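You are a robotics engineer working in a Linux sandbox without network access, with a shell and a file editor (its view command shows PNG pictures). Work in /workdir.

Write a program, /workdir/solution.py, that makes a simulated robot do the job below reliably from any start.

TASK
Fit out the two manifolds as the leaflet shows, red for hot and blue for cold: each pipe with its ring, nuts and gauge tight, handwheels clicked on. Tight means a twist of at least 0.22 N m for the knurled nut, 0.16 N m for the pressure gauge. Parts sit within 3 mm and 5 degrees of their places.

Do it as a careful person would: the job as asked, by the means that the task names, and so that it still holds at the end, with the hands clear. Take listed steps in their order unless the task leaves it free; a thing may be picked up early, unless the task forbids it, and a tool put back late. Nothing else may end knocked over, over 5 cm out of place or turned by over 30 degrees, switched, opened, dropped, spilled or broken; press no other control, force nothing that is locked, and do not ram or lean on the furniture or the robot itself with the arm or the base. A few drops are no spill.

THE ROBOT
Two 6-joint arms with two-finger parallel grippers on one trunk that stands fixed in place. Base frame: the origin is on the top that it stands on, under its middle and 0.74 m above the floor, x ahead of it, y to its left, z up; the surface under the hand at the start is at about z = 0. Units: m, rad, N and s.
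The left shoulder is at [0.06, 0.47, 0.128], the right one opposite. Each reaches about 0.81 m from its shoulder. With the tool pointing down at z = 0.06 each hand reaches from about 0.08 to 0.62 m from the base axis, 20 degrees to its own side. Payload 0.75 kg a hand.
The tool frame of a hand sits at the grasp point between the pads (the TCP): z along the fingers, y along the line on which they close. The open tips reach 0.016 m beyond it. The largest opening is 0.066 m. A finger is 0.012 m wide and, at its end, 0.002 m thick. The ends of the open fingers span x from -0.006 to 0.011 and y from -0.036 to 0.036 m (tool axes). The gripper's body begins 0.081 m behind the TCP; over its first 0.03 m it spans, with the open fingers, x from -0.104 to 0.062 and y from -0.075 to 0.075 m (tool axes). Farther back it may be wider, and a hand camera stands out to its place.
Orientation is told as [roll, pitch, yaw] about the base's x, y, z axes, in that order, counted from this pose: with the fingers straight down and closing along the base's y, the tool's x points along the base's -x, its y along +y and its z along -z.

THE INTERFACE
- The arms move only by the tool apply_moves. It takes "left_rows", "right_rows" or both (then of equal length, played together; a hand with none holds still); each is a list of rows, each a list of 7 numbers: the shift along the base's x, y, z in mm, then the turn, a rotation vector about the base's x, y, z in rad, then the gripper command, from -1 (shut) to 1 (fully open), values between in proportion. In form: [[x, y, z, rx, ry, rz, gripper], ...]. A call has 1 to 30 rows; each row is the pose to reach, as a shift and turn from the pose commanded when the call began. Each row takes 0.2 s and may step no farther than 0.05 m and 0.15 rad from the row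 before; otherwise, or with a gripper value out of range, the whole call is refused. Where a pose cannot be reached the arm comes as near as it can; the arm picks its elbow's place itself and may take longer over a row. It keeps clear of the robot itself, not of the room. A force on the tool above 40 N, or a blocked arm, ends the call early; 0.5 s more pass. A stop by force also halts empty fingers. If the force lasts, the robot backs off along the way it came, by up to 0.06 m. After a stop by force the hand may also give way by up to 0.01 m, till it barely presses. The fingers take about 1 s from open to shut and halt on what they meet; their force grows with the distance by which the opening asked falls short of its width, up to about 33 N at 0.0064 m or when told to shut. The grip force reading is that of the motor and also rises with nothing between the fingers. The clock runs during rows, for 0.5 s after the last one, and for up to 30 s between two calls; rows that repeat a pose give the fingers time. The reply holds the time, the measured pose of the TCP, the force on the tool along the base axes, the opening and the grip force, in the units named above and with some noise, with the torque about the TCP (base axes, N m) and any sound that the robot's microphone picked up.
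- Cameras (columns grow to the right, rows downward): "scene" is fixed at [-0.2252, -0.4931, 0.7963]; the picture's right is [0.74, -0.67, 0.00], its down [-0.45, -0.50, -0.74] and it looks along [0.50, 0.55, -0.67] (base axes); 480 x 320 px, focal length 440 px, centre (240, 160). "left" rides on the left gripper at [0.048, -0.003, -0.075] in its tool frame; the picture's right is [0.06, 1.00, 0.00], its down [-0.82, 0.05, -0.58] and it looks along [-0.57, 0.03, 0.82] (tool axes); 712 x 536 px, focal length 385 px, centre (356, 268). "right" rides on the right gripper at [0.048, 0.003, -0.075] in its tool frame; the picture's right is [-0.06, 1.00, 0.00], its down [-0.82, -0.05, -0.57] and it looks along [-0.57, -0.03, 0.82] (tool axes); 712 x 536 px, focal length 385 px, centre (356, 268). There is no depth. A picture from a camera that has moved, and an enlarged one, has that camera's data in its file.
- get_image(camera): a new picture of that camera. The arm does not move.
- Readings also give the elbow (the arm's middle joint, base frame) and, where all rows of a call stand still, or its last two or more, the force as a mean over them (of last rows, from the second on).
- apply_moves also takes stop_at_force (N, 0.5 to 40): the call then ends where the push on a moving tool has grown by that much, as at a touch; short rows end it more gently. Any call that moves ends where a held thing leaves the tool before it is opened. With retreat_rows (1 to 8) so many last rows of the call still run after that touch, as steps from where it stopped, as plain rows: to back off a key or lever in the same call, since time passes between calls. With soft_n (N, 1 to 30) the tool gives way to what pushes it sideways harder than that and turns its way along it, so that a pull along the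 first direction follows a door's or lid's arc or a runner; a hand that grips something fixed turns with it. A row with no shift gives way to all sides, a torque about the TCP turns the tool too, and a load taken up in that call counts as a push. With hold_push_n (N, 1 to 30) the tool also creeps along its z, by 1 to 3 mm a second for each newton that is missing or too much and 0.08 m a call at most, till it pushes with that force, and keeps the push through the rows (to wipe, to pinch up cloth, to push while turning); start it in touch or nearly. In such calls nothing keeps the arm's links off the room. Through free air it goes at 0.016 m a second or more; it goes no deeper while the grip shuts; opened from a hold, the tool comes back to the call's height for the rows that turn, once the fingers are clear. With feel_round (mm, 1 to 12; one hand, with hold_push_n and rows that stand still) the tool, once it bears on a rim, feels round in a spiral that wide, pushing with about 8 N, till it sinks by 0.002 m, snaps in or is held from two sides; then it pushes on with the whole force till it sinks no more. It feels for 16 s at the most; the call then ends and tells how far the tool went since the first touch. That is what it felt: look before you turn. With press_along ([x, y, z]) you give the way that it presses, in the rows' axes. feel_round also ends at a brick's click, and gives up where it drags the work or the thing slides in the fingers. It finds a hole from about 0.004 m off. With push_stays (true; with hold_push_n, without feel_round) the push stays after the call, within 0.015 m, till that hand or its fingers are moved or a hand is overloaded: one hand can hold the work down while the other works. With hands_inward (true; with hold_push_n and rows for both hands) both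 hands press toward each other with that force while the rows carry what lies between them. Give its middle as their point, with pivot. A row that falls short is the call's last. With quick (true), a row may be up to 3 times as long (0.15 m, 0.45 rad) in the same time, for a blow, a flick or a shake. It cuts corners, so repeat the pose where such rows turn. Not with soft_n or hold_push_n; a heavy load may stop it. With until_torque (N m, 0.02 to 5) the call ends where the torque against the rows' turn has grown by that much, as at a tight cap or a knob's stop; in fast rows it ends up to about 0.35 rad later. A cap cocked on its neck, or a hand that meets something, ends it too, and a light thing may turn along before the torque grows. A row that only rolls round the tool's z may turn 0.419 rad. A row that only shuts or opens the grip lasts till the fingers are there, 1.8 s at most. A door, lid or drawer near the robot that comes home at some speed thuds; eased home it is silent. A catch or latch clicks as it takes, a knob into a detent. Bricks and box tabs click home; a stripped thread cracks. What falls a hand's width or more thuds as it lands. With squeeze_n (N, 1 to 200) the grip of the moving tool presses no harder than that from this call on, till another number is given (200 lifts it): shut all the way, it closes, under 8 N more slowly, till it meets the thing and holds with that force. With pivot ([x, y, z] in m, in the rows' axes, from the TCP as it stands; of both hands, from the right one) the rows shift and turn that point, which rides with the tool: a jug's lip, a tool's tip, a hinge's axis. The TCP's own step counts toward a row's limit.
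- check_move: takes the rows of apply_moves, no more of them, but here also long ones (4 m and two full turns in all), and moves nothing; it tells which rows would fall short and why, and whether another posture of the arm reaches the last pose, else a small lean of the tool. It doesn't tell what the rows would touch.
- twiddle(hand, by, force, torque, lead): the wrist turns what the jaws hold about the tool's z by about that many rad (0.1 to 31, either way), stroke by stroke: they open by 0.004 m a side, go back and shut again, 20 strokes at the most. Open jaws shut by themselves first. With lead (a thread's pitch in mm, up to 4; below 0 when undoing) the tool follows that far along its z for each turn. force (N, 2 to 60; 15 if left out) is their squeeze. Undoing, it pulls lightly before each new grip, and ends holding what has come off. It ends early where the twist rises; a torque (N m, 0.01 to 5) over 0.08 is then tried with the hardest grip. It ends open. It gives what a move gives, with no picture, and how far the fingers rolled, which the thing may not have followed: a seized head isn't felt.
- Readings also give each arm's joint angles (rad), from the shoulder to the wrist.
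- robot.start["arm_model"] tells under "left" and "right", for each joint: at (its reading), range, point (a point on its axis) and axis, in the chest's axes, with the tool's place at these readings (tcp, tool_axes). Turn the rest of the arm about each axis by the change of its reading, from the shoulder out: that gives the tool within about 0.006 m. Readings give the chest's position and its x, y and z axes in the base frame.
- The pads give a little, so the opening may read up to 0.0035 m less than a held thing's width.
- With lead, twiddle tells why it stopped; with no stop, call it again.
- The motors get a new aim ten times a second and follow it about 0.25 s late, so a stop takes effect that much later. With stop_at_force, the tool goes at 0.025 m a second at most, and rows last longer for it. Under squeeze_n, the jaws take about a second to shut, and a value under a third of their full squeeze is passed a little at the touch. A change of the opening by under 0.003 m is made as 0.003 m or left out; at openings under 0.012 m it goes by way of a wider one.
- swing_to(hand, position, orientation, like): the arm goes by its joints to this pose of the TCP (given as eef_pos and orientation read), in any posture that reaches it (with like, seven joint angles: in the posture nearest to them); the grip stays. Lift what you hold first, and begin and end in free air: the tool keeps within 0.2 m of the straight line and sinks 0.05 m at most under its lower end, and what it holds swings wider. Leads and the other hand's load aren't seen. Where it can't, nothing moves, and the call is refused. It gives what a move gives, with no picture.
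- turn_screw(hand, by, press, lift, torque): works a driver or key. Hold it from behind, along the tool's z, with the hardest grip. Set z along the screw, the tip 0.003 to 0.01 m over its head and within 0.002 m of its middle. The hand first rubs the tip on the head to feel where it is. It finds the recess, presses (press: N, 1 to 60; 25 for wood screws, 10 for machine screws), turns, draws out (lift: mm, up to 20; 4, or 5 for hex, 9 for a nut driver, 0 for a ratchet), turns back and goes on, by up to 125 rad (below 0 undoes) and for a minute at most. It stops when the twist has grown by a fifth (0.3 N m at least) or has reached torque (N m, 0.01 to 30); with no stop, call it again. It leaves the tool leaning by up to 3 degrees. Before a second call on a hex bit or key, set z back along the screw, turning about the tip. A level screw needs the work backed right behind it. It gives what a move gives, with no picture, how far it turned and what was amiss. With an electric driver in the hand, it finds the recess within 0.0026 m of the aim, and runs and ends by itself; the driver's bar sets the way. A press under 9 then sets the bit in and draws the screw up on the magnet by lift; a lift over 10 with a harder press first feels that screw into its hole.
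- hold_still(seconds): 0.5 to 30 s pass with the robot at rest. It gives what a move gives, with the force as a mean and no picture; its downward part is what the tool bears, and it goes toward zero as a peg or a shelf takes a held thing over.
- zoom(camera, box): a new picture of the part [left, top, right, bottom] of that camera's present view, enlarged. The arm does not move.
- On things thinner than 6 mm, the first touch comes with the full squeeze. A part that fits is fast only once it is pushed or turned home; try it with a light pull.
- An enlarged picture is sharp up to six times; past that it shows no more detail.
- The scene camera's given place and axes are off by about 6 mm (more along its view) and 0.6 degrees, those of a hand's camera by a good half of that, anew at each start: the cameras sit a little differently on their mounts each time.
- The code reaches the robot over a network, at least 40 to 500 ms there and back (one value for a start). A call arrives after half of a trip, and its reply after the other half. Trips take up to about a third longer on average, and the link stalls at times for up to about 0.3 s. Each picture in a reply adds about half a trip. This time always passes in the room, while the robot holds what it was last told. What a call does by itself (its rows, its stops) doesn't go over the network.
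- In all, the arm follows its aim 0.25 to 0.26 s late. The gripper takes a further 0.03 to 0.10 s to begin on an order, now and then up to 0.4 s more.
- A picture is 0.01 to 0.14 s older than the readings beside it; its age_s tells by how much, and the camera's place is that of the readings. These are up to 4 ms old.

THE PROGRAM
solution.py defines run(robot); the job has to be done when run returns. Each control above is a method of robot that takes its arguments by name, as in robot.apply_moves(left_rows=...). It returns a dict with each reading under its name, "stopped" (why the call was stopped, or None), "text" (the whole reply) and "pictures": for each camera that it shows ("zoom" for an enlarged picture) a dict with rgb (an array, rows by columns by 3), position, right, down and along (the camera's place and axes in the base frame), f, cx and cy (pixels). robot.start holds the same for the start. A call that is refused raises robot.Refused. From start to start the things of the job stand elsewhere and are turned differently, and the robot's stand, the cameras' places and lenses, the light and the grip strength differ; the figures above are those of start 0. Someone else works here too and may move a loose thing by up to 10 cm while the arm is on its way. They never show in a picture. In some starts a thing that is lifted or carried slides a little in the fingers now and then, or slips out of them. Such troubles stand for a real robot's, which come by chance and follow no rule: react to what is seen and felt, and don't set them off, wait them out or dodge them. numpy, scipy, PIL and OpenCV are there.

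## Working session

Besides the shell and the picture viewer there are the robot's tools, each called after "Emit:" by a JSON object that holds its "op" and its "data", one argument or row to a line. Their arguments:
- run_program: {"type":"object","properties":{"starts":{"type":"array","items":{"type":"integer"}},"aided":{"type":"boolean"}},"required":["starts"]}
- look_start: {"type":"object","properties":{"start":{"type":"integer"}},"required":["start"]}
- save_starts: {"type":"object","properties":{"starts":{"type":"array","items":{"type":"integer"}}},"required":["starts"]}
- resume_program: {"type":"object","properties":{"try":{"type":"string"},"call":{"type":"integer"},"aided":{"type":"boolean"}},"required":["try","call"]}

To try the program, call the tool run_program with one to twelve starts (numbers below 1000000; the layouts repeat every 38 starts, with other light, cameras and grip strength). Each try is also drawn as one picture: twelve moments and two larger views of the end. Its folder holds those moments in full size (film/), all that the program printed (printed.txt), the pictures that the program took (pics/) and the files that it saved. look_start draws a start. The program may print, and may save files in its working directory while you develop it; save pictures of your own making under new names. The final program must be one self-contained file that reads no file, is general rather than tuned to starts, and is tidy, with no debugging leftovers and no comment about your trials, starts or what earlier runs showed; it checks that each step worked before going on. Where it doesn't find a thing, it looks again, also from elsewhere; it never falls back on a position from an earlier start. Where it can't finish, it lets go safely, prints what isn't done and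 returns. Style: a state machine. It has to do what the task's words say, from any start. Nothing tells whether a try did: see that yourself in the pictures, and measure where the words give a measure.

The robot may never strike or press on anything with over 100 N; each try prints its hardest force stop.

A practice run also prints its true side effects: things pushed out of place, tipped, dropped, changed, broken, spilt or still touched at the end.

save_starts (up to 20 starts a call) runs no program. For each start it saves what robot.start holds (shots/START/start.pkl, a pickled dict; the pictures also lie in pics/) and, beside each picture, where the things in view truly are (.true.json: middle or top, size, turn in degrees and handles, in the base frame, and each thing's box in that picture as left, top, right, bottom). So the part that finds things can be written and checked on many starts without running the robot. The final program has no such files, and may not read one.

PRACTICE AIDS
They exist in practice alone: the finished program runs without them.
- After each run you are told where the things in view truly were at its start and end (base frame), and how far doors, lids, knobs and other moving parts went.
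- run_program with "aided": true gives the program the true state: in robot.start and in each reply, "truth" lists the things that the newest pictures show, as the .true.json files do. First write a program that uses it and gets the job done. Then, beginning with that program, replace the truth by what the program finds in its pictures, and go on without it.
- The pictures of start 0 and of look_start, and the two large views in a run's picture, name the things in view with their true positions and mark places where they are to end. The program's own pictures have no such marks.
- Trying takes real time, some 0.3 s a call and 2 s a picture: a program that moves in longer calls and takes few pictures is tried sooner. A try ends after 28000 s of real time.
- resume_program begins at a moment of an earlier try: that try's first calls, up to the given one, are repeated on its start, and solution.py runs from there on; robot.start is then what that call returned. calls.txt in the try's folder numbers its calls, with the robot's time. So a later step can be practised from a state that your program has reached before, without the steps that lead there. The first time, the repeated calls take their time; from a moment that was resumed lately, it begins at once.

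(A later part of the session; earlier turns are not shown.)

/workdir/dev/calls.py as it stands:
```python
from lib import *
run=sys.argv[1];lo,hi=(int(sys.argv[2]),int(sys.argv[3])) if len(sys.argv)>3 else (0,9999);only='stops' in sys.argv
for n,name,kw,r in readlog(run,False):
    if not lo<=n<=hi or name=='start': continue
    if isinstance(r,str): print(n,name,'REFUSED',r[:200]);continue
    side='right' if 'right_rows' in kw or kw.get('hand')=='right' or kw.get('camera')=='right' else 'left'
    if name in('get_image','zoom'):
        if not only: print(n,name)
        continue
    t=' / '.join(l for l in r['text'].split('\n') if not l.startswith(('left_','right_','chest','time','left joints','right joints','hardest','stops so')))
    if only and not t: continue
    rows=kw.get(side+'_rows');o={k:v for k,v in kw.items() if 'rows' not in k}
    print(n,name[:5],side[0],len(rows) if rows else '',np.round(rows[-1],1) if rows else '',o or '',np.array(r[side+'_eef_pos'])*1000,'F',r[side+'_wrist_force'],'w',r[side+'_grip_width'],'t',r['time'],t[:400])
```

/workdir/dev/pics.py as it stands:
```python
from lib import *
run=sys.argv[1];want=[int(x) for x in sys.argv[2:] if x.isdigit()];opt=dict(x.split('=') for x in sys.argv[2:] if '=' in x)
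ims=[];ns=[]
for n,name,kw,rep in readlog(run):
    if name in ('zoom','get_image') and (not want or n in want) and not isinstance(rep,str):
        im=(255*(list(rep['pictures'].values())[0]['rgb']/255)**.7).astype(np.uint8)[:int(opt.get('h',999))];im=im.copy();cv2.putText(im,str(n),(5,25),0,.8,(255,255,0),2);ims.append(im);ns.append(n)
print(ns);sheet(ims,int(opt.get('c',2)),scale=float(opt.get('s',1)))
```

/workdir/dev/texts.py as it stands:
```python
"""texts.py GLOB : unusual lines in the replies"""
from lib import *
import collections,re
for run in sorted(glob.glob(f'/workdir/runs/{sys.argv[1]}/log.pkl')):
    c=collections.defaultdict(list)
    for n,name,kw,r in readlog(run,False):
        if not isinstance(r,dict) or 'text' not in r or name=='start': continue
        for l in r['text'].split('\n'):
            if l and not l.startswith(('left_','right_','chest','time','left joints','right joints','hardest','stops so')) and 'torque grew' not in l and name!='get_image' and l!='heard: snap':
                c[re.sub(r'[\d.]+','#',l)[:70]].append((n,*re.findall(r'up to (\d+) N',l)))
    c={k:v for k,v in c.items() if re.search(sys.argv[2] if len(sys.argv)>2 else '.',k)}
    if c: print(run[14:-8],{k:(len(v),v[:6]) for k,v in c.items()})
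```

```bash
cd /workdir; cat src/40_arm.py; cat dev/drops.py
```

```text
# ---------------------------------------------------------------- arms

FINGER_TIP = np.array([[9, 0, 15.56], [-1.48, -0.09, 15.54]]) * MM
FINGER_INNER = np.array([[-1.48, -0.09, 15.54], [-23.12, 6.01, -43.45]]) * MM
FINGER_OUTER = np.array([[7.84, 1.64, 17.37], [15.97, 18.78, -22.67]]) * MM
FINGER_TINT = np.array([1.055, 1, 0.97])
BASE_RADIUS, TURRET_RADIUS, MAST = 0.105, 0.065, (0 * Z, Z, 0.052)


class Halt(Exception):
    """A move did not get to its end."""


class HandCamera:
    """Knows where the camera sits on its gripper, and its colour cast; the fingers in a picture tell both."""

    def __init__(self, sign, picture, tool, opening):
        view = View(picture)
        place = np.array([0.048, -0.00285 * sign, -0.075])
        self.given_axes = tool[:3, :3].T @ view.given[:3, :3]
        self.information = np.diag([0.01] * 3 + [0.1] * 3)
        self.evidence = self.information @ np.r_[place, 0, 0, 0]
        self.read_tool(view, tool)
        right, along = unit(np.array([0.06 * sign, 0.998, 0])), unit(np.array([-0.574, 0.0345 * sign, 0.818]))
        axes = Rotation.from_matrix(np.array([right, np.cross(along, right), along]).T).as_matrix()
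        self.mount = self.measure_mount(view, inverse(pose(axes, place)), opening)
        self.mask_fingers(view, opening)
        self.sample = view
        fingers = view.rgb[:330][cv2.erode(1 - view.free, np.ones((25, 25), np.uint8))[:330] > 0].mean(0)
        self.balance = FINGER_TINT * fingers[1] / fingers

    @staticmethod
    def measure_mount(view, tool, opening):
        fingers = Shape()
        for side in (1, -1):
            for edge, outward, count, ends in ((FINGER_TIP, Y * side, 8, (0.15, 0.85)),
                                               (FINGER_INNER, Y * side, 30, (0.03, 1)), (FINGER_OUTER, -X, 30, (0.04, 1))):
                a, b = (edge + Y * opening / 2) * (1, side, 1)
                fingers.line(a + ends[0] * (b - a), a + ends[1] * (b - a), outward, LIGHT, count)
        points, _, normals = view.project(tool, fingers.fixed)
        light = cv2.GaussianBlur(np.log(view.rgb.sum(2) + 25), (0, 0), 1.5)
        slopes = np.dstack([cv2.Sobel(light, -1, 1, 0), cv2.Sobel(light, -1, 0, 1)]) / 8
        shifts = grid(*[np.arange(-14, 14.1, 0.8) * MM] * 3)
        scores = sum(np.clip(-view.sample(slopes, view.pixel(point + shifts @ tool[:3, :3].T)) @ normal, -0.05, 0.1)
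                     for point, normal in zip(points, normals))
        spread, fits = lever(inverse(tool)) @ np.diag([6 * MM] * 3 + [0.01] * 3), []
        for _ in range(6):
            best = shifts[scores.argmax()]
            scores[norm(shifts - best) < 2 * MM] = -np.inf
            fits.append(view.fit(fingers, tool, spread, (6, 5, 4, 3, 2, 2, 2, 2), start=np.linalg.solve(spread, np.r_[best, 0, 0, 0])))
        return inverse(max(fits, key=lambda fit: fit.found).T)

    def read_tool(self, view, last):
        """The tool's pose as the motors read it when the picture was taken, 'last' being their reading before that.

        The camera's given place is offset both in the tool's axes and in the base's; all pictures so far tell how.
        """
        axes, place = view.given[:3, :3] @ self.given_axes.T, view.given[:3, 3]
        J = np.c_[axes, np.eye(3)]
        self.information = self.information + J.T @ J
        self.evidence = self.evidence + J.T @ (place - last[:3, 3])
        return pose(axes, place - J @ np.linalg.solve(self.information, self.evidence))

    def mask_fingers(self, view, opening):
        shoulder = FINGER_OUTER[0] + 0.7 * (FINGER_OUTER[1] - FINGER_OUTER[0])
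        root = FINGER_INNER[0] + 1.3 * (FINGER_INNER[1] - FINGER_INNER[0])
        outline = np.array([root, *FINGER_TIP[::-1], FINGER_OUTER[0], shoulder, shoulder + 0.2 * Y, root + 0.2 * Y])
        for side in (1, -1):
            pixels = view.pixel(carry(inverse(self.mount), (outline + Y * opening / 2) * (1, side, 1)))
            cv2.fillPoly(view.free, [np.round(pixels).astype(np.int32)], 0)
        view.free = cv2.erode(view.free, np.ones((9, 9), np.uint8))


class Arm:
    """One arm. Poses are true ones; joint angles are as read, mirrored so that both arms have the same formulas.

    'errors' holds what the readings miss: six joint offsets, the sag of four joints and the shoulder's shift.
    'aim' is the commanded joint angles. Weight and friction leave each joint off its aim by a lag: one when its
    angle rises and one when it falls, each growing with the joint's load.
    """
    ERROR_SPREAD = np.array([0.025, 0.03, 0.03, 0.06, 0.06, 0.06, 0.05, 0.08, 0.15, 0.15, 0.003, 0.003, 0.003])
    LOW, HIGH = np.array([-2.9, -1.7, 0.25, -1.3, 0.2, -2.92]), np.array([2.9, 1.12, 3.0, 1.3, 2.12, 2.92])
    MOST_LEAN = 0.105
    LAGS = np.array([[-3.2, 0, -2.8, -2.8, -3.7, -3.8], [3, 34.4, 14.7, 3.5, 4, 3.5]]) / 1000
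    LAGS_PER_LOAD = np.array([[0, 31, 0, 65, 50, 0], [0, 81, 0, 65, 45, 0]]) / 1000

    def __init__(self, robot, side):
        self.robot, self.side, self.sign = robot, side, 1 if side == 'left' else -1
        model, chest = robot.start['arm_model'][side], np.array(robot.start['chest position'])
        points, at = np.array(model['point']) + chest, model['at']
        self.shoulder, upper = points[1], points[3] - points[1]
        self.lengths = norm(upper), norm(points[5] - points[3]), norm(model['tcp'] + chest - points[5])
        self.crook = np.arctan2(upper @ about_z(at[0] * np.sign(model['axis'][0][2]))[:, 0], upper[2]) - at[1]
        self.errors, self.slack, self.slack_at = np.zeros(13), np.zeros(6), np.zeros(6)
        self.grip, self.doubt, self.adrift, self.clicked = 1.0, np.zeros(6), True, False
        self.take(robot.start)
        self.aim = self.q.copy()
        self.camera = HandCamera(self.sign, robot.start['pictures'][side], self.forward(self.q), self.opening)

    # -- kinematics

    def chain(self, q):
        """Each joint's place and axis, and the tool's pose."""
        heading = about_z(q[0])
        forearm = heading @ about_y(q[1] + q[2])
        rolled = forearm @ about_z(q[3])
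        axes = rolled @ about_y(q[4]) @ about_z(q[5])
        elbow = self.shoulder + self.lengths[0] * (heading @ about_y(q[1] + self.crook))[:, 2]
        wrist = elbow + self.lengths[1] * forearm[:, 2]
        return (np.array([self.shoulder, self.shoulder, elbow, wrist, wrist, wrist]),
                np.array([Z, heading[:, 1], heading[:, 1], forearm[:, 2], rolled[:, 1], axes[:, 2]]),
                pose(axes, wrist + self.lengths[2] * axes[:, 2]))

    def forward(self, q):
        return self.chain(q)[2]

    def backward(self, T):
        upper, fore, hand = self.lengths
        wrist = T[:3, 3] - hand * T[:3, 2] - self.shoulder
        bend = np.arccos(np.clip((wrist @ wrist - upper ** 2 - fore ** 2) / (2 * upper * fore), -1, 1))
        rise = np.arctan2(norm(wrist[:2]), wrist[2]) - np.arctan2(fore * np.sin(bend), upper + fore * np.cos(bend))
        heading = np.arctan2(wrist[1], wrist[0])
        W = (about_z(heading) @ about_y(rise + bend)).T @ T[:3, :3]
        flip = 1 if W[0, 2] >= 0 else -1
        return np.array([heading, rise - self.crook, bend + self.crook, np.arctan2(flip * W[1, 2], flip * W[0, 2]),
                         flip * np.arccos(np.clip(W[2, 2], -1, 1)), np.arctan2(flip * W[2, 1], -flip * W[2, 0])])

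    def loads(self, q):
        """For each joint, the lever of the weight that it bears, less its usual value."""
        places, axes, tool = self.chain(q)
        masses = places[3] + np.outer([0.3, 0.4, 1, 1], carry(tool, (-0.01, 0, -0.1)) - places[3])
        return np.r_[0, (np.cross(masses - places[1:5], -Z) * axes[1:5]).sum(1) - (0.35, 0.25, 0, 0), 0]

    def modelled(self, q):
        """The tool's pose by the error model, and how each of the errors nudges it."""
        loads = self.loads(q)
        places, axes, tool = self.chain(q + self.errors[:6] + np.r_[0, self.errors[6:10], 0] * loads)
        turns = np.c_[np.cross(axes, tool[:3, 3] - places) @ tool[:3, :3], axes @ tool[:3, :3]]
        effects = np.r_[turns, turns[1:5] * loads[1:5, None], np.c_[tool[:3, :3], np.zeros((3, 3))]]
        return shifted(tool, self.errors[10:]), effects.T

    def tool(self, q=None):
        """The tool's true pose: the model's, with what the last sight of the plate nearby left unexplained."""
        q = self.q if q is None else q
        return self.modelled(q)[0] @ nudge(self.slack * np.exp(-(norm(q - self.slack_at) / 0.7) ** 2))

    def joints(self, T):
        q = wanted = self.backward(T)
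        for _ in range(4):
            q = q + wrap(wanted - self.backward(self.tool(q)))
        return q

    def reaches(self, T, margin=0.0):
        """Whether the joints allow a pose, and the upper arm does not lean back sideways to where a wall may be."""
        q = self.backward(T) - self.errors[:6]
        sideways = self.sign * self.lengths[0] * np.sin(min(q[1], 0)) * np.sin(q[0])
        within = np.all((q > self.LOW + margin) & (q < self.HIGH - margin))
        return bool(within and q[2] > self.crook + 0.3 + margin and sideways < self.MOST_LEAN)

    # -- motion

    def take(self, reply):
        axes = Rotation.from_euler('xyz', reply[self.side + '_orientation']).as_matrix() @ DOWN
        self.q = self.backward(pose(axes, reply[self.side + '_eef_pos']))
        self.opening, self.push = reply[self.side + '_grip_width'], reply[self.side + '_wrist_force'][2]
        self.twist, self.posture = -axes[:, 2] @ reply[self.side + '_wrist_torque'], reply[self.side + '_joint angles']
        self.clicked |= 'snap' in reply['text']
        return reply

    def band(self, q):
        """How far each joint comes to rest from its aim when it rises and when it falls."""
        return self.LAGS + self.LAGS_PER_LOAD * self.loads(q)

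    def anchor(self):
        """In free air, commands the aim outright if a stop has left it in doubt."""
        if self.adrift:
            T = self.forward(self.aim)
            angles = Rotation.from_matrix(T[:3, :3] @ DOWN).as_euler('xyz')
            try:
                self.take(self.robot.swing_to(hand=self.side, position=T[:3, 3].tolist(), orientation=angles.tolist(),
                                              like=list(self.posture)))
                self.doubt, self.adrift = np.zeros(6), False
            except self.robot.Refused:
                self.lose_aim(self.q - self.band(self.q).mean(0))

    def lose_aim(self, guess):
        self.aim, self.adrift = guess, True
        self.doubt = self.doubt + np.array([0.008, 0.02, 0.015, 0.008, 0.008, 0.02]) ** 2

    def learn(self, goal, travel):
        """A Kalman filter that corrects the aim by where the joints that moved have come to rest."""
        moved, surprise = abs(travel) > 0.015, self.q - goal
        self.doubt = self.doubt + moved * (0.0003 ** 2 + 0.1 * np.maximum(surprise ** 2 - 0.012 ** 2, 0))
        gain = moved * self.doubt / (self.doubt + 0.0035 ** 2)
        self.aim, self.doubt = self.aim + gain * surprise, self.doubt * (1 - gain)

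    def steps(self, a, b):
        """The poses from one set of joint angles to the next, each within a row's limits of the one before."""
        widest, count = 0.4 if np.array_equal(a[:5], b[:5]) else 0.145, 1
        while True:
            poses = [self.forward(q) for q in np.linspace(a, b, count + 1)]
            gaps = np.array([gap(A, B) for A, B in zip(poses, poses[1:])])
            worst = max(norm(gaps[:, :3]).max() / 0.047, norm(gaps[:, 3:]).max() / widest, abs(b - a).max() / count / 0.4)
            if worst <= 1:
                return poses[1:]
            count = int(count * worst) + 1

    def send(self, aims, **options):
        """Commands joint aims. Raises Halt at any stop but one on the torque that was asked for."""
        poses = [self.forward(self.aim)] + [T for a, b in zip([self.aim] + aims, aims) for T in self.steps(a, b)]
        for first in range(0, len(poses) - 1, 30):
            origin = poses[first]
            rows = [[*((T[:3, 3] - origin[:3, 3]) / MM).tolist(), *rotvec(T[:3, :3] @ origin[:3, :3].T).tolist(), self.grip]
                    for T in poses[first + 1:first + 31]]
            reply = self.take(self.robot.apply_moves(**{self.side + '_rows': rows}, **options))
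            if reply['stopped']:
                break
        self.aim = aims[-1].copy()
        if 'torque grew' in (reply['stopped'] or ''):
            self.lose_aim(np.r_[self.aim[:5], self.q[5] - 0.02])
        elif reply['stopped']:
            self.lose_aim(self.q - self.band(self.q).mean(0))
            raise Halt(reply['stopped'])
        return reply

    def follow(self, path, rest=False, touch=False):
        """Moves through joint angles, aiming beyond them by the lags. With 'rest' it then takes the strain off.

        Friction best holds a joint still when it is aimed midway between its lags.
        Unless the tool may 'touch' something, where it ends is checked, and tells more about the aim.
        """
        q, aim, travel, aims = self.q, self.aim, np.zeros(6), []
        for goal in path:
            rising, falling = self.band(goal)
            step = np.where(abs(goal - q) > np.where(travel, 0.0008, 0.0013), goal - q, 0)
            aim = np.select([step > 0, step < 0, travel == 0],
                            [goal - rising, goal - falling, q - (rising + falling) / 2], aim)
            q, travel = q + step, np.where(step * travel < 0, step, travel + step)
            aims.append(aim)
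        if rest:
            aims += [aim, aim, aim + (q - self.band(q).mean(0) - aim) * (0, 0.6, 0.5, 0, 0, 0)]
        reply = self.send(aims)
        if not touch:
            if norm((self.forward(q) - self.forward(self.q))[:3, 3]) > 0.03:
                self.lose_aim(self.q - self.band(self.q).mean(0))
                raise Halt('the arm fell short')
            self.learn(q, travel)
        return reply

    def relax(self):
        """Aims at where the arm is, so that it neither presses nor creeps."""
        self.send([self.q - self.band(self.q).mean(0)])

    def roll(self, angle, pace=0.39, **options):
        angles = np.linspace(self.aim[5], angle, int(abs(angle - self.aim[5]) / pace) + 2)[1:]
        return self.send([np.r_[self.aim[:5], each] for each in angles], **options)

    def straight(self, T, pace=0.03, since=None):
        """The joint path along a straight line to T, at 'pace' a row and slower at its end."""
        q = self.q if since is None else since
        start, end = self.tool(q), self.joints(T)
        count = int(max(norm(T[:3, 3] - start[:3, 3]) / pace, abs(end - q).max() / 0.13)) + 1
        shares = np.r_[np.arange(1, count), count - 0.25, count] / count
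        swing = rotvec(T[:3, :3] @ start[:3, :3].T)
        return [self.joints(pose(turn(swing * share) @ start[:3, :3], start[:3, 3] + share * (T[:3, 3] - start[:3, 3])))
                for share in shares]

    def glide(self, T, pace=0.03, **options):
        return self.follow(self.straight(T, pace), **options)

    def settle(self, T, point=np.zeros(3), within=0.6 * MM, **options):
        """Brings a point that rides with the tool to where it is with the tool at T, by a few small moves."""
        goal = T
        for count in range(5):
            miss = carry(self.tool(), point) - carry(T, point)
            if norm(miss * (1, 1, 0.5)) < within and norm(gap(self.tool(), T)[3:]) < 0.07:
                break
            goal = shifted(goal, -0.4 * (count > 1) * np.clip(miss, -0.004, (0.004, 0.004, 0.001)))
            self.glide(goal, 0.01, **options)

    def ask_opening(self, opening):
        """The fingers go there during the next move."""
        self.grip = float(np.clip(2 * opening / FULL_OPENING - 1, -1, 1))

    def open(self, opening):
        self.ask_opening(opening)
        self.send([self.aim])

    def shut(self, squeeze=200):
        self.ask_opening(0)
        self.send([self.aim], squeeze_n=squeeze)

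    def look(self):
        view = View(self.robot.get_image(camera=self.side)['pictures'][self.side], self.camera.balance)
        self.camera.mask_fingers(view, self.opening)
        self.q = self.backward(self.camera.read_tool(view, self.forward(self.q)))
        view.arm, view.q = self, self.q
        return locate(view)


def locate(view):
    """Gives a picture its 'eye', the true pose of the camera that took it, as far as that is known by now."""
    view.eye = view.arm.tool(view.q) @ view.arm.camera.mount
    return view


"""Practice only: opens the fingers in mid-carry, as a slip would."""
from drive import *
import random
class Drop:
    plan={};armed=None;rng=random.Random(0);last=None
_travel=Job.travel
def travel(s,goal,opening=None):
    key=SEATS.index(s.seat) if s.seats else None
    if s.hold is not None and key in Drop.plan:
        Drop.armed=(Drop.plan.pop(key),s.part.kind.width,s.arm.side)
    try: return _travel(s,goal,opening)
    finally: Drop.armed=None
Job.travel=travel
def apply_moves(s,**kw):
    call=Logged.__getattr__(s,'apply_moves')
    if not Drop.armed: return call(**kw)
    share,width,side=Drop.armed;rows=kw.get(side+'_rows')
    if not rows or len(rows)<7: return call(**kw)
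    Drop.armed=None;k=int(share*(len(rows)-6))
    rows=[r[:6]+[2*(width+.008)/.066-1 if i>=k else r[6]] for i,r in enumerate(rows[:k+4])]
    rep=call(**{side+'_rows':rows});text=rep['text']
    rep=dict(call(**{side+'_rows':[[0]*6+[-1]]}));rep['stopped']='the held thing left the tool (forced)'
    Drop.last=Tr.job.part;Tr.say(f"   FORCED DROP {s.n} {Tr.job.part.kind.name} row {k} hand {f1(rep[side+'_eef_pos'])} {'thud' in text}");return rep
Logged.apply_moves=apply_moves
def collect(robot,seed):
    """drops every part once, notes where it lands, takes pictures of it"""
    Drop.rng.seed(seed);Drop.plan={i:Drop.rng.random() for i in range(15)}
    def lost(s,place):
        part=Drop.last;Drop.last=None
        if part is None: s.scout.focus(place,.14);s.setbacks+=1;return s.search
        s.travel(parking(s.arm),FULL_OPENING);s.robot.get_image(camera='scene');ts=list(s.robot.truth)
        s.scout.focus(place,.14)
        try: s.look_out(s.arms[:1]);ts+=s.robot.truth
        except Halt: pass
        name=NAME[part.kind.name.split()[-1]];known=[p.at for p in s.table.loose+s.table.mounted]
        ts=[t for t in ts if t['name']==name and all(norm(carry(Tr.W(),t['centre'])-k)>.012 for k in known)]
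        if not ts: Tr.say('   LANDED',part.kind.name,'unseen')
        else:
            t=ts[0];at=carry(Tr.W(),t['centre']);Tr.say('   LANDED',part.kind.name,t['centre'],'tilt',t['tilt'],'yaw',t['yaw'],'from',f1(place),'plate',bool(s.table.on_plate(at)))
            s.table.mounted.append(Part(part.kind,pose(at=at)))
            if t['tilt']>10:
                s.use(s.arms[0]);az=np.arctan2(*(at-s.arm.shoulder)[1::-1])
                for yaw,hh in ((0,.11),(1.7,.11),(-1.5,.24)):
                    T=down(at*(1,1,0)+hh*Z,az+yaw)
                    if s.arm.reaches(T,.05) and Terrain(s.table).crowding(s.arm,T,finger_points(.066),True)<2:
                        s.travel(T,FULL_OPENING);s.look();Tr.say('   SHOT',s.robot.n,part.kind.name,t['centre'],t['tilt'],t['yaw'])
                savejob(s,'shots')
        s.seats.pop(0);s.start_seat();return s.choose
    Job.lost=lost;drive(robot)
def stress(robot,seed,seats=(0,2,3,5,8,9,10,11,12,13,14)):
    """drops these parts once each, late in the carry, and lets the job recover"""
    Drop.rng.seed(seed);Drop.plan={i:.5+.5*Drop.rng.random() for i in seats}
    _lost=Job.lost
    def lost(s,place):
        if Drop.last is not None: Tr.pending=(Drop.last.kind,s.robot.n);Drop.last=None
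        return _lost(s,place)
    _search=Job.search
    def search(s):
        nxt=_search(s)
        if getattr(Tr,'pending',None):
            kind,_=Tr.pending;Tr.pending=None;name=NAME[kind.name.split()[-1]]
            Tr.say('   TRUTH',[(f1(carry(Tr.W(),t['centre'])),t['tilt']) for t in s.robot.truth if t['name']==name])
        return nxt
    search.__name__='search';Job.search=search;Job.lost=lost;drive(robot)
def tumble(robot,seed,kind,until=1300):
    """drops a part of that kind again and again on its way up, and lets the job recover each time"""
    rng=np.random.default_rng(seed);T=dict(n=0,t=None,res=[])
    def truth(s): return [(f1(carry(Tr.W(),t['centre'])),t['tilt']) for t in s.robot.truth if t['name']==NAME[kind.name.split()[-1]]]
    def aim(s):
        a=s.arm;now=s.robot.last['time']
        if T['t']: Tr.say(f"   RECOVERED in {now-T['t']:.0f} s");T['res'].append(f"{T['tilt']}:{now-T['t']:.0f}")
        T['t']=None
        if now>until: s.seats=[];a.open(kind.opening);s.hold=None;return s.finish
        s.start_seat();s.lift(rng.uniform(.07,.16));w=a.tool()
        for _ in range(20):
            az=rng.uniform(0,7);g=pose(turn(rng.uniform(.0 if kind is GAUGE else .3,.5 if kind is GAUGE else 1)*about_z(az)@X)@w[:3,:3],w[:3,3])
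            if a.reaches(g,.05) and Terrain(s.table).crowding(a,g,finger_points(.05),True)<1: a.glide(g);break
        a.open(min(kind.width+.01,.066));a.shut();T['t']=s.robot.last['time'];T['n']+=1;T['told']=False;T['at']=a.tool()[:3,3]
        Tr.say(f"   FORCED DROP {s.robot.n} {f1(a.tool()[:3,3])}");raise Halt('forced')
    aim.__name__='aim';Job.aim=aim
    _search=Job.search
    def search(s):
        if s.seats[0].kind is not kind: s.seats.sort(key=lambda seat:seat.kind is not kind)
        nxt=_search(s)
        if T['t'] and not T['told']:
            T['told']=True;Tr.say('   TRUTH',truth(s));ts=[t for t in s.robot.truth if t['name']==NAME[kind.name]]
            T['tilt']=min(ts,key=lambda t:norm(carry(Tr.W(),t['centre'])-T['at']))['tilt'] if ts else '?'
        return nxt
    search.__name__='search';Job.search=search
    def skip(s): T['res'].append(f"{T.get('tilt')}:FAIL@{s.robot.n}");Tr.say('   FAILED',truth(s));s.seats=[];return s.finish
    skip.__name__='skip';Job.skip=skip
    class Quiet(list):
        def append(s,x): pass
    Tr.events=Quiet();drive(robot);print(' '.join(T['res']))
```

```bash
cd /workdir; cd dev; cat brief.py; python texts.py '038_*' lean | head -20; ls ../runs | tail -12
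```

```text
"""brief.py RUN lo hi : a compact trace"""
import sys,re
lo,hi=(int(sys.argv[2]),int(sys.argv[3])) if len(sys.argv)>2 else (0,9999);n=0;ex=[];out=[]
def flush():
    global ex
    if ex:
        best=max(ex[1:],key=lambda l:float(l.split(' s ')[1].split()[0])) if len(ex)>1 else None
        out.append(ex[0].replace('examine','ex')+(' || best '+best.split(' s ')[1] if best else ''))
    ex=[]
for l in open(f'/workdir/runs/{sys.argv[1]}/trace.txt'):
    l=l.rstrip();m=re.match(r'(\d+) t\d+ (\w+)',l)
    if m: n=int(m[1])
    if not lo<=n<=hi: continue
    if l.startswith('   examine'): ex.append(l);continue
    flush()
    if m:
        if m[2] in('CARRY','RELEASE','GRASP','APPROACH','DONE','AIM','INSERT','SCREW','TIGHTEN','CHECK','PRESS'): continue
        if m[2]=='SEARCH' and out and 'SEARCH' in out[-1]: out[-1]+=' '+m[1];continue
    if re.match(r'   (stroke|foot|entry|miss|nosight)| \d\.\d\d',l) and '!!' not in l: continue
    out.append(l)
flush();print('\n'.join(re.sub(r'\.\d(?=[ \]])','',x) if 'q [' not in x else x for x in (o[:210] for o in out)))
038_start209 {'the left upper arm leant on something, up to # N': (8, [(358, '7'), (359, '46'), (360, '10'), (366, '41'), (367, '6'), (379, '17')])}
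037_start65
037_start68
038_start200
038_start201
038_start202
038_start203
038_start204
038_start205
038_start206
038_start207
038_start208
038_start209
```

```bash
cd /workdir/dev; python brief.py 038_start205 0 400 | head -70; echo ======; python brief.py 038_start206 0 400 | head -60
```

```text
0 t0 WAKE l
2 t3 FIND_PLATE l
5 t7 SURVEY l
26 t50 SEARCH r
   found gauge [455 -174 19] lean 0 s 0.71
   found red pipe [268 364 44] lean 0 s 0.75
   found red pipe [387 363 44] lean 0 s 0.71
   found blue pipe [447 364 44] lean 0 s 0.79
   found blue pipe [328 364 44] lean 0 s 0.78
   found ring [531 297 4] lean 0 s 0.81
   found ring [96 320 4] lean 0 s 0.81
   found ring [166 218 4] lean 0 s 0.81
   found ring [271 468 4] lean 0 s 0.75
   found nut [465 201 12] lean 0 s 0.90
   found nut [423 -258 12] lean 0 s 0.88
   found nut [517 62 12] lean 0 s 0.73
   found nut [323 -179 12] lean 0 s 0.72
   found red handwheel [249 -179 9] lean 0 s 0.95
   found blue handwheel [456 -21 9] lean 0 s 0.95
31 t62 CHOOSE l gauge on the cold manifold
   right [455.8 -174.5 19.0] tilt 0.20 q [0.6 0.5 1.6 0.0 0.9 -0.2] crowd 0.1
   ex 34 gauge s 0.81 moved [-0 -0 0] T-me [1 0 -0] tilt 0
37 t80 SET_DOWN r
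   hold 39 share 0.90 shift [-0 -0 0] turn 0 T-me [0 -0 0] tilt 1
44 t92 CHOOSE r gauge on the cold manifold
   left [167.9 90.3 19.0] tilt 0.00 q [-1.3 0.3 1.8 -0.0 1.0 -0.5] crowd 0.1
   ex 47 gauge s 0.88 moved [0 0 0] T-me [0 0 -0] tilt 0
   FORCED DROP 54 [173 86 166]
56 t116 SEARCH l
   TRUTH [('[43 -61 25]', 91)]
60 t123 SEARCH l 64 69
   found gauge [41 -63 25] lean 1 s 0.64
73 t169 CHOOSE l gauge on the cold manifold
73 t169 SEARCH l
   found gauge [249 2 21] lean 0 s 0.64
77 t205 CHOOSE l gauge on the cold manifold
77 t205 SEARCH l 81 86 90
   found gauge [44 -60 25] lean 1 s 0.49
94 t260 CHOOSE l gauge on the cold manifold
94 t260 SEARCH l 98 103 107 111 115 119 124
   found gauge [106 388 31] lean 2 s 0.53
128 t480 CHOOSE l gauge on the cold manifold
128 t480 SEARCH l 132 136
   found gauge [237 73 37] lean 1 s 0.61
140 t528 CHOOSE l gauge on the cold manifold
140 t528 SEARCH l 144 148 153 157 161 165 169 173 177 181 185 189 193 197
   FAILED [('[43 -61 25]', 91)]
201 t958 FINISH l
cpu {'wake': 0, 'find_plate': 1, 'survey': 4, 'search': 692, 'choose': 2, 'approach': 0, 'grasp': 0, 'carry': 0, 'set_down': 0, 'finish': 0} MB 215
======
0 t0 WAKE l
2 t3 FIND_PLATE l
5 t7 SURVEY l
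26 t54 SEARCH r
   found gauge [395 -206 19] lean 0 s 0.74
   found red pipe [386 362 44] lean 0 s 0.69
   found red pipe [265 364 44] lean 0 s 0.63
   found blue pipe [326 363 44] lean 0 s 0.77
   found blue pipe [446 362 44] lean 0 s 0.73
   found ring [91 282 4] lean 0 s 0.80
   found ring [170 210 4] lean 0 s 0.79
   found ring [558 390 4] lean 0 s 0.66
   found nut [136 -27 12] lean 0 s 0.94
   found nut [111 33 12] lean 0 s 0.90
   found nut [570 -197 12] lean 0 s 0.72
   found nut [317 -113 12] lean 0 s 0.70
   found red handwheel [478 91 9] lean 0 s 0.95
   found blue handwheel [475 -45 9] lean 0 s 0.93
31 t66 SEARCH l
   found ring [633 411 4] lean 0 s 0.57
35 t83 CHOOSE l gauge on the cold manifold
   right [395.8 -206.0 19.0] tilt 0.40 q [0.8 0.2 2.0 -0.5 0.7 1.1] crowd 0.1
   ex 38 gauge s 0.91 moved [-2 0 1] T-me [-0 0 -1] tilt 0
41 t101 SET_DOWN r
   hold 43 share 0.89 shift [-0 -0 0] turn 0 T-me [0 0 0] tilt 0
48 t113 CHOOSE r gauge on the cold manifold
   left [159.8 138.2 19.0] tilt 0.00 q [-1.3 0.2 2.0 0.0 0.9 -0.5] crowd 0.1
   ex 51 gauge s 0.89 moved [0 1 0] T-me [0 -0 -0] tilt 0
   FORCED DROP 59 [161 136 164]
61 t138 SEARCH l
   found gauge [21 106 19] lean 3 s 0.84
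   TRUTH [('[22 106 19]', 180)]
65 t147 CHOOSE l gauge on the cold manifold
   left [21.8 106.8 19.0] tilt 0.94 q [-1.2 0.4 2.1 -1.1 1.1 2.4] crowd 1.5
   ex 68 gauge s 0.48 moved [-4 0 -0] T-me [4 -1 0] tilt 180 || best 0.51 moved [-4 1 0] T-me [21 2 -10] tilt 180
68 t160 SEARCH l
   found gauge [19 105 19] lean 3 s 0.66
72 t176 CHOOSE l gauge on the cold manifold
   left [19.0 105.4 19.0] tilt 0.94 q [-1.2 0.4 2.1 -1.1 1.1 2.4] crowd 1.8
   ex 74 gauge s 0.47 moved [1 2 -0] T-me [1 -1 0] tilt 180 || best 0.47 moved [-1 3 -1] T-me [13 2 -10] tilt 180
74 t184 SEARCH l 78 82
   found gauge [19 104 19] lean 3 s 0.52
87 t230 CHOOSE l gauge on the cold manifold
   left [19.7 104.7 19.0] tilt 0.94 q [-1.2 0.4 2.1 -1.1 1.1 2.4] crowd 1.8
   ex 89 gauge s 0.46 moved [-0 2 -0] T-me [2 -1 0] tilt 180 || best 0.47 moved [-2 -1 -0] T-me [2 -1 0] tilt 180
89 t256 SEARCH l 93 97 102 106 110 114 118 122 126 130 134 139 143 147
   FAILED [('[22 105 19]', 180)]
151 t718 FINISH r
cpu {'wake': 0, 'find_plate': 1, 'survey': 4, 'search': 461, 'choose': 4, 'approach': 31, 'grasp': 0, 'carry': 0, 'set_down': 0, 'finish': 0} MB 219
```

```bash
cd /workdir/dev; python pics.py 038_start206 68 74 89 61 c=2 s=0.8
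```

```text
[68, 74, 89]
```

View /workdir/v/a.png

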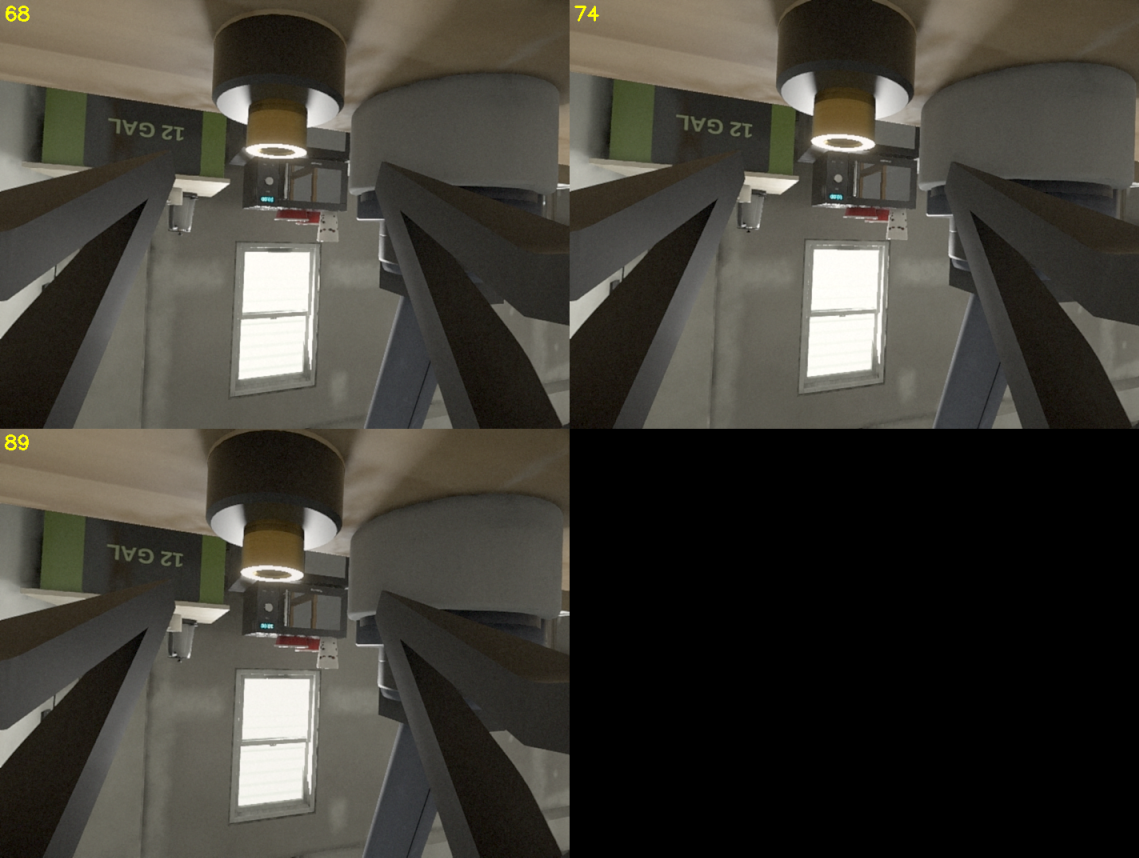

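```bash
cd /workdir/dev; python brief.py 038_start203 380 460 | cut -c1-170 | head -40; echo ======; python brief.py 038_start208 195 280 | cut -c1-170| head -40; echo =====; python brief.py 038_start209 335 490 | cut -c1-170| head -60
```

```text
380 t1255 SEARCH l
   found gauge [13 147 25] lean 1 s 0.79
   TRUTH [('[16 147 25]', 91)]
384 t1265 CHOOSE l gauge on the cold manifold
   left [13.3 147.8 25.0] tilt 0.97 q [-1.2 0.4 2.0 -0.8 1.4 2.5] crowd 0.5
   ex 387 gauge s 0.30 moved [-4 -0 -2] T-me [7 0 2] tilt 91 || best 0.44 moved [-5 -0 0] T-me [24 16 -4] tilt 91
387 t1280 SEARCH l
   found gauge [244 -0 33] lean 0 s 0.61
391 t1299 CHOOSE l gauge on the cold manifold
391 t1299 SEARCH l 395 400 404 408 412 416 420 424 428 433 437 441 445 449
   FAILED [('[16 147 25]', 91)]
453 t1729 FINISH r
cpu {'wake': 0, 'find_plate': 2, 'survey': 4, 'search': 416, 'choose': 34, 'approach': 356, 'grasp': 1, 'carry': 4, 'set_down': 66, 'finish': 0} MB 215
======
196 t609 SEARCH l 200 205
   found gauge [207 214 25] lean 1 s 0.49
209 t681 CHOOSE l gauge on the cold manifold
   left [207.4 214.9 25.0] tilt 0.03 q [-1.0 0.0 2.2 0.0 0.9 -0.4] crowd 4.2
   ex 212 gauge s 0.41 moved [8 -2 -0] T-me [-15 1 2] tilt 155 || best 0.64 moved [-0 -2 1] T-me [0 0 -1] tilt 155
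212 t712 SEARCH l 216 220 224 229 233 237 241 245 249 253 258 262 266 270
   FAILED [('[200 214 27]', 155)]
274 t1166 FINISH l
cpu {'wake': 0, 'find_plate': 1, 'survey': 3, 'search': 552, 'choose': 21, 'approach': 144, 'grasp': 0, 'carry': 2, 'set_down': 26, 'finish': 0} MB 217
=====
338 t1081 SEARCH l 342
   found gauge [143 355 25] lean 1 s 0.52
346 t1153 CHOOSE l gauge on the cold manifold
   left [143.2 355.3 25.0] tilt 0.23 q [-0.9 -0.3 2.6 -0.1 1.1 -0.2] crowd 3.8
   ex 348 gauge s 0.78 moved [-1 0 -0] T-me [1 0 0] tilt 91 || best 0.78 moved [1 0 -0] T-me [1 0 0] tilt 91
   !! HALT 349 something is in the way
350 t1194 CHOOSE l gauge on the cold manifold
   left [141.9 355.9 24.2] tilt 0.22 q [-0.9 -0.3 2.6 -0.1 1.0 -0.2] crowd 3.9
   !! HALT 351 the arm fell short
354 t1202 CHOOSE l gauge on the cold manifold
   left [141.9 355.9 24.2] tilt 0.22 q [-0.9 -0.3 2.6 -0.1 1.0 -0.2] crowd 3.9
   ex 356 gauge s 0.81 moved [-0 -0 0] T-me [1 0 0] tilt 91 || best 0.79 moved [1 -0 -1] T-me [1 0 1] tilt 91
   !! HALT 357 something is in the way
358 t1220 CHOOSE l gauge on the cold manifold
   left [141.6 355.7 24.8] tilt 0.19 q [-0.9 -0.3 2.6 -0.0 1.0 -0.2] crowd 3.3
   !! HALT 359 stopped in row 12 (left hand): the arm was blocked (upper arm on something outside); the commanded pose is now the measured one
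362 t1229 CHOOSE l gauge on the cold manifold
   left [141.6 355.7 24.8] tilt 0.19 q [-0.9 -0.3 2.6 -0.0 1.0 -0.2] crowd 3.3
   ex 364 gauge s 0.84 moved [0 -0 -1] T-me [1 0 1] tilt 91 || best 0.83 moved [-0 -2 -1] T-me [1 0 1] tilt 91
   !! HALT 365 something is in the way
366 t1247 CHOOSE l gauge on the cold manifold
   left [142.1 355.7 23.7] tilt 0.20 q [-0.9 -0.3 2.6 -0.1 1.0 -0.2] crowd 4.4
   ex 370 gauge s 0.81 moved [0 -0 -0] T-me [1 1 1] tilt 91 || best 0.81 moved [0 -0 -0] T-me [1 0 0] tilt 91
   !! HALT 371 something is in the way
373 t1270 CHOOSE l gauge on the cold manifold
   left [142.1 355.5 23.6] tilt 0.21 q [-0.9 -0.3 2.6 -0.1 1.0 -0.2] crowd 4.3
   ex 377 gauge s 0.81 moved [-0 -0 -0] T-me [1 1 1] tilt 91 || best 0.80 moved [0 -1 -1] T-me [1 1 1] tilt 91
   !! HALT 378 something is in the way
379 t1293 CHOOSE l gauge on the cold manifold
   left [142.0 355.4 23.3] tilt 0.21 q [-0.9 -0.3 2.6 -0.1 1.0 -0.2] crowd 4.3
   !! HALT 380 the arm fell short
383 t1302 CHOOSE l gauge on the cold manifold
383 t1302 SEARCH l
   found gauge [247 219 33] lean 0 s 0.65
387 t1313 CHOOSE l gauge on the cold manifold
387 t1313 SEARCH l
   found gauge [245 11 33] lean 0 s 0.67
391 t1321 CHOOSE l gauge on the cold manifold
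391 t1321 SEARCH l 395 400 404 408 412
   found gauge [143 356 25] lean 1 s 0.50
416 t1448 CHOOSE l gauge on the cold manifold
   left [143.4 356.9 25.0] tilt 0.23 q [-0.9 -0.3 2.6 -0.0 1.1 -0.1] crowd 3.2
   ex 418 gauge s 0.81 moved [-2 -1 -0] T-me [1 0 0] tilt 91 || best 0.82 moved [1 -0 -1] T-me [1 1 1] tilt 91
418 t1482 CHOOSE l gauge on the cold manifold
418 t1482 SEARCH l 422 426
   found gauge [137 359 21] lean 0 s 0.65
431 t1528 CHOOSE l gauge on the cold manifold
431 t1528 SEARCH l 435 439 443 448 452 456 460 465 469 474 478 482
   found gauge [143 355 25] lean 1 s 0.51
486 t1899 CHOOSE l gauge on the cold manifold
   FAILED [('[142 356 25]', 91)]
486 t1899 FINISH l
cpu {'wake': 0, 'find_plate': 1, 'survey': 4, 'search': 697, 'choose': 41, 'approach': 237, 'grasp': 1, 'carry': 2, 'set_down': 16, 'finish': 0} MB 203
```

```bash
cd /workdir/dev; python calls.py 038_start209 347 360 | cut -c1-260; ls ../runs/038_start209/ ../runs/038_start209/film
```

```text
347 apply l 13 [ -74.   151.1 -207.6    0.2    0.2    0.4    1. ]  [135.8 352.7  97.2] F [-0.5, 0.4, 6.6] w 0.066 t 1180.4 left hand out of reach, approached as far as the arm can: row 9 (row 9: the arm would meet the robot's body; short by 0.004 m and 0.0 rad
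348 get_image
349 apply l 8 [ -4.6   6.8 -60.7   0.   -0.   -0.    1. ]  [135.4 353.4  94.8] F [-0.3, -1.0, 6.9] w 0.066 t 1192.8 left hand out of reach, approached as far as the arm can: row 1 (row 1: the arm would meet the robot's body; short by 0.009 m and 0.0 rad)
350 apply l 2 [ 3.8 -8.6 61.8 -0.   0.   0.   1. ]  [139.9 346.3 149.4] F [1.1, -2.8, -8.6] w 0.066 t 1194.0 
351 apply l 10 [  1.5   4.2 -15.5   0.   -0.   -0.1   1. ]  [142.5 349.5 138.8] F [-1.6, 1.8, 1.8] w 0.066 t 1198.2 
352 apply l 1 [0. 0. 0. 0. 0. 0. 1.]  [142.5 349.5 138.8] F [-2.0, 0.8, 1.1] w 0.066 t 1199.3 
353 apply l 6 [ 5.4 -7.2 48.3 -0.  -0.  -0.   1. ]  [148.7 342.1 185.9] F [3.5, -5.1, -1.1] w 0.066 t 1201.3 
354 swing l   {'hand': 'left', 'position': [0.14886059147041025, 0.34099805520946413, 0.19028729266907807], 'orientation': [-0.06517469235733181, 0.2686529399679274, -0.6293666206280222], 'like': [0.819, -0.496, 0.0, 2.21, 0.113, 1.696, 0.199]} [148.7 342.1 18
355 apply l 11 [ -10.8   14.9 -108.6    0.    -0.    -0.     1. ]  [135.7 356.2  93.9] F [6.1, -7.9, 2.5] w 0.066 t 1206.3 left hand out of reach, approached as far as the arm can: row 8 (row 8: the arm would meet the robot's body; short by 0.017 m and 0.017 r
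356 get_image
357 apply l 8 [ -5.2   2.8 -56.9  -0.   -0.    0.    1. ]  [135.3 356.9  93.4] F [2.7, -4.4, -0.6] w 0.066 t 1219.3 left hand out of reach, approached as far as the arm can: row 1 (row 1: the arm would meet the robot's body; short by 0.008 m and 0.0 rad)
358 apply l 2 [ 5.  -4.6 60.  -0.   0.  -0.   1. ]  [138.9 352.7 147.8] F [2.1, -4.5, -8.1] w 0.066 t 1220.5 the left upper arm leant on something, up to 7 N
359 apply l 12 [  0.8   0.8 -12.3  -0.   -0.    0.    1. ]  [140.1 352.5 139.5] F [2.3, 1.7, -1.2] w 0.066 t 1225.2 the left upper arm leant on something, up to 46 N / stopped in row 12 (left hand): the arm was blocked (upper arm on something outside); the com
360 apply l 1 [0. 0. 0. 0. 0. 0. 1.]  [140.1 352.4 139.6] F [1.7, 1.6, -1.4] w 0.066 t 1226.2 the left upper arm leant on something, up to 10 N
../runs/038_start209/:
calls.txt
film
film.png
first.pkl
log.pkl
pics
printed.txt
solution.py
states
trace.txt

../runs/038_start209/film:
00_0s.png
01_41s.png
02_100s.png
03_155s.png
04_259s.png
05_370s.png
06_621s.png
07_867s.png
08_1077s.png
09_1292s.png
10_1677s.png
11_1935s.png
```

View /workdir/runs/038_start209/film/09_1292s.png

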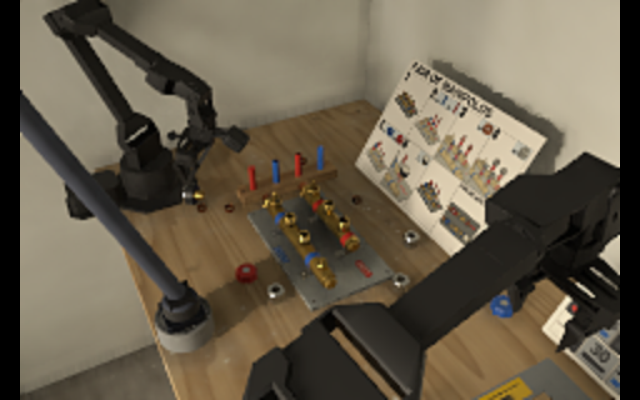

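```bash
cd /workdir/dev; cat lean.py; cat lib.py | head -80
```

```text
"""ring grasps near the shoulder, planned with the present code: lean of the upper arm along the way"""
from drive import *
import re
class R: n=0;last={'time':0}
Tr.robot=R;os.environ['S']='choose'
for run in sorted(sum((glob.glob(f'/workdir/runs/{g}') for g in sys.argv[1:]),[])):
    L=open(run+'/trace.txt').read().split('\n')
    for l,m in zip(L,L[1:]):
        k=re.match(r'   left \[(.*?)\] tilt (\S+)',m)
        if 'CHOOSE' in l and k and norm(np.array(k[1].split(),float)[:2]-(60,470))<215:
            job,st=loadjob(os.path.basename(run),int(l.split()[0]),R);job.use=lambda a:setattr(job,'arm',a)
            parts=[p for p in job.table.loose if p.kind is job.seat.kind and norm(p.at*1000-np.array(k[1].split(),float))<1];cost,plan=job.fetching(parts)
            if plan is None: print(run[14:],k[1],'NO PLAN');continue
            part,a,g=plan;path=Terrain(job.table).route(a,hover_over(g),finger_points(.037))
            qs=np.concatenate([np.linspace(x,y,10) for x,y in zip(path,path[1:])])
            print(run[14:],k[1],'tilt was',k[2],'now %.2f cost %.1f'%(tilt(g),cost),'lean %.0f'%(306*np.sin(np.minimum(qs[:,1],0))*np.sin(qs[:,0])).max(),'top %.0f'%(1000*ladder(a,g,HIGHEST)[-1][0]))
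import glob,pickle,sys,os,json,time
for _f in sorted(glob.glob('/workdir/src/[0-8]*.py')): exec(compile(open(_f).read(),_f,'exec'),globals())
np.set_printoptions(precision=2,suppress=True,linewidth=200)
def show(view,items=(),gamma=.7):
    im=(255*(view.rgb.clip(0,255)/255)**gamma).astype(np.uint8);im[view.free==0]//=2
    for shape,T,*rest in items:
        E=shape.edges(inverse(T)[:3,3],rest[0] if rest else ());Q,uv,n=view.project(T,E)
        for u in uv[view.sees(uv)]: cv2.circle(im,tuple(np.round(u*8).astype(int)),6,(0,255,0),-1,cv2.LINE_AA,3)
    return im
def sheet(ims,cols=2,name='a',scale=1):
    h=max(i.shape[0] for i in ims);w=max(i.shape[1] for i in ims)
    ims=[np.pad(i,((0,h-i.shape[0]),(0,w-i.shape[1]),(0,0))) for i in ims];ims+=[ims[0]*0]*(-len(ims)%cols)
    im=np.vstack([np.hstack(ims[i:i+cols]) for i in range(0,len(ims),cols)])
    if scale!=1: im=cv2.resize(im,None,fx=scale,fy=scale,interpolation=cv2.INTER_AREA if scale<1 else cv2.INTER_CUBIC)
    cv2.imwrite(f'/workdir/v/{name}.png',im[...,::-1])
MD=np.array([1000]*3+[57.3]*3)
class Logged:
    """Dev wrapper: numbers the calls and streams them to log.pkl."""
    def __init__(s,robot,n=0):
        s.r=robot;s.n=n;s.start=robot.start;s.Refused=robot.Refused;s.f=open('log.pkl','wb');s.last=robot.start;s.truth=robot.start.get('truth');s.put('start',{},robot.start)
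    def put(s,name,kw,rep):
        if isinstance(rep,dict) and rep.get('pictures'):
            rep={**rep,'pictures':{k:{**p,'rgb':cv2.imencode('.png',p['rgb'],[cv2.IMWRITE_PNG_COMPRESSION,1])[1]} for k,p in rep['pictures'].items()}}
        pickle.dump((s.n,name,kw,rep),s.f);s.f.flush()
    def __getattr__(s,name):
        def call(**kw):
            s.n+=1
            try: rep=getattr(s.r,name)(**kw)
            except s.Refused as e: s.put(name,kw,str(e));raise
            s.put(name,kw,rep)
            if 'time' in rep and 'left_eef_pos' in rep: s.last=rep
            if rep.get('truth'): s.truth=rep['truth']
            return rep
        return call
def readlog(path,pics=True):
    f=open(path if path.endswith('.pkl') else glob.glob(f'/workdir/runs/{path}*/log.pkl')[0],'rb')
    while True:
        try: n,name,kw,rep=pickle.load(f)
        except EOFError: return
        if pics and isinstance(rep,dict):
            for p in (rep.get('pictures') or {}).values(): p['rgb']=cv2.imdecode(p['rgb'],1)
        yield n,name,kw,rep
class _P(pickle.Pickler):
    def persistent_id(s,o): return 'robot' if isinstance(o,(Logged,Replay)) else None
def save(obj,robot,tag=''):
    os.makedirs('states',exist_ok=True);_P(open(f'states/{robot.n:04d}.pkl','wb')).dump(obj);print(f'[saved {robot.n} {tag}]')
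def load(run,n,robot):
    class U(pickle.Unpickler):
        def persistent_load(s,i): return robot
    return U(open(glob.glob(f'/workdir/runs/{run}*/states/{n:04d}.pkl')[0],'rb')).load()
class Replay:
    class Refused(Exception): pass
    def __init__(s,run,n=0):
        s.it=readlog(run);s.n,_,_,s.start=next(s.it);s.last=s.start
        while s.n<n: s.n,_,_,s.last=next(s.it)
    def __getattr__(s,name):
        def call(**kw):
            s.n,nm,k,rep=next(s.it);assert nm==name,(s.n,nm,name)
            if isinstance(rep,str): raise s.Refused(rep)
            if rep.get('truth'): s.truth=rep['truth']
            return rep
        return call
def down(p,yaw=0,tilt=0,toward=0): return pose(turn(-tilt*about_z(toward)@Y)@about_z(yaw)@DOWN,p)
def travel(a,T,h=.2,**kw):
    now=a.tool();path=[];q=a.q
    if now[2,3]<h-.005: path+=a.straight(shifted(now,Z*(h-now[2,3])));q=path[-1]
    over=shifted(T,Z*max(0,h-T[2,3]));e=a.joints(over);n=int(abs((e-q)/[.09,.09,.1,.13,.13,.13]).max())+1
    path+=list(np.linspace(q,e,n+1)[1:])
    if T[2,3]<h: path+=a.straight(T,since=e)
    else: path+=[e]
    return a.follow(path,**kw)
def say(r,keys=('left_wrist_force','left_wrist_torque','left_grip_width','left_gripper_force')):
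    t=r['text'];print('   |',' / '.join(l for l in t.split('\n') if not l.startswith(('left_','right_','chest','time','left joints','right joints','hardest','stops so')))[:600],[r[k] for k in keys],'t',r['time'])
```

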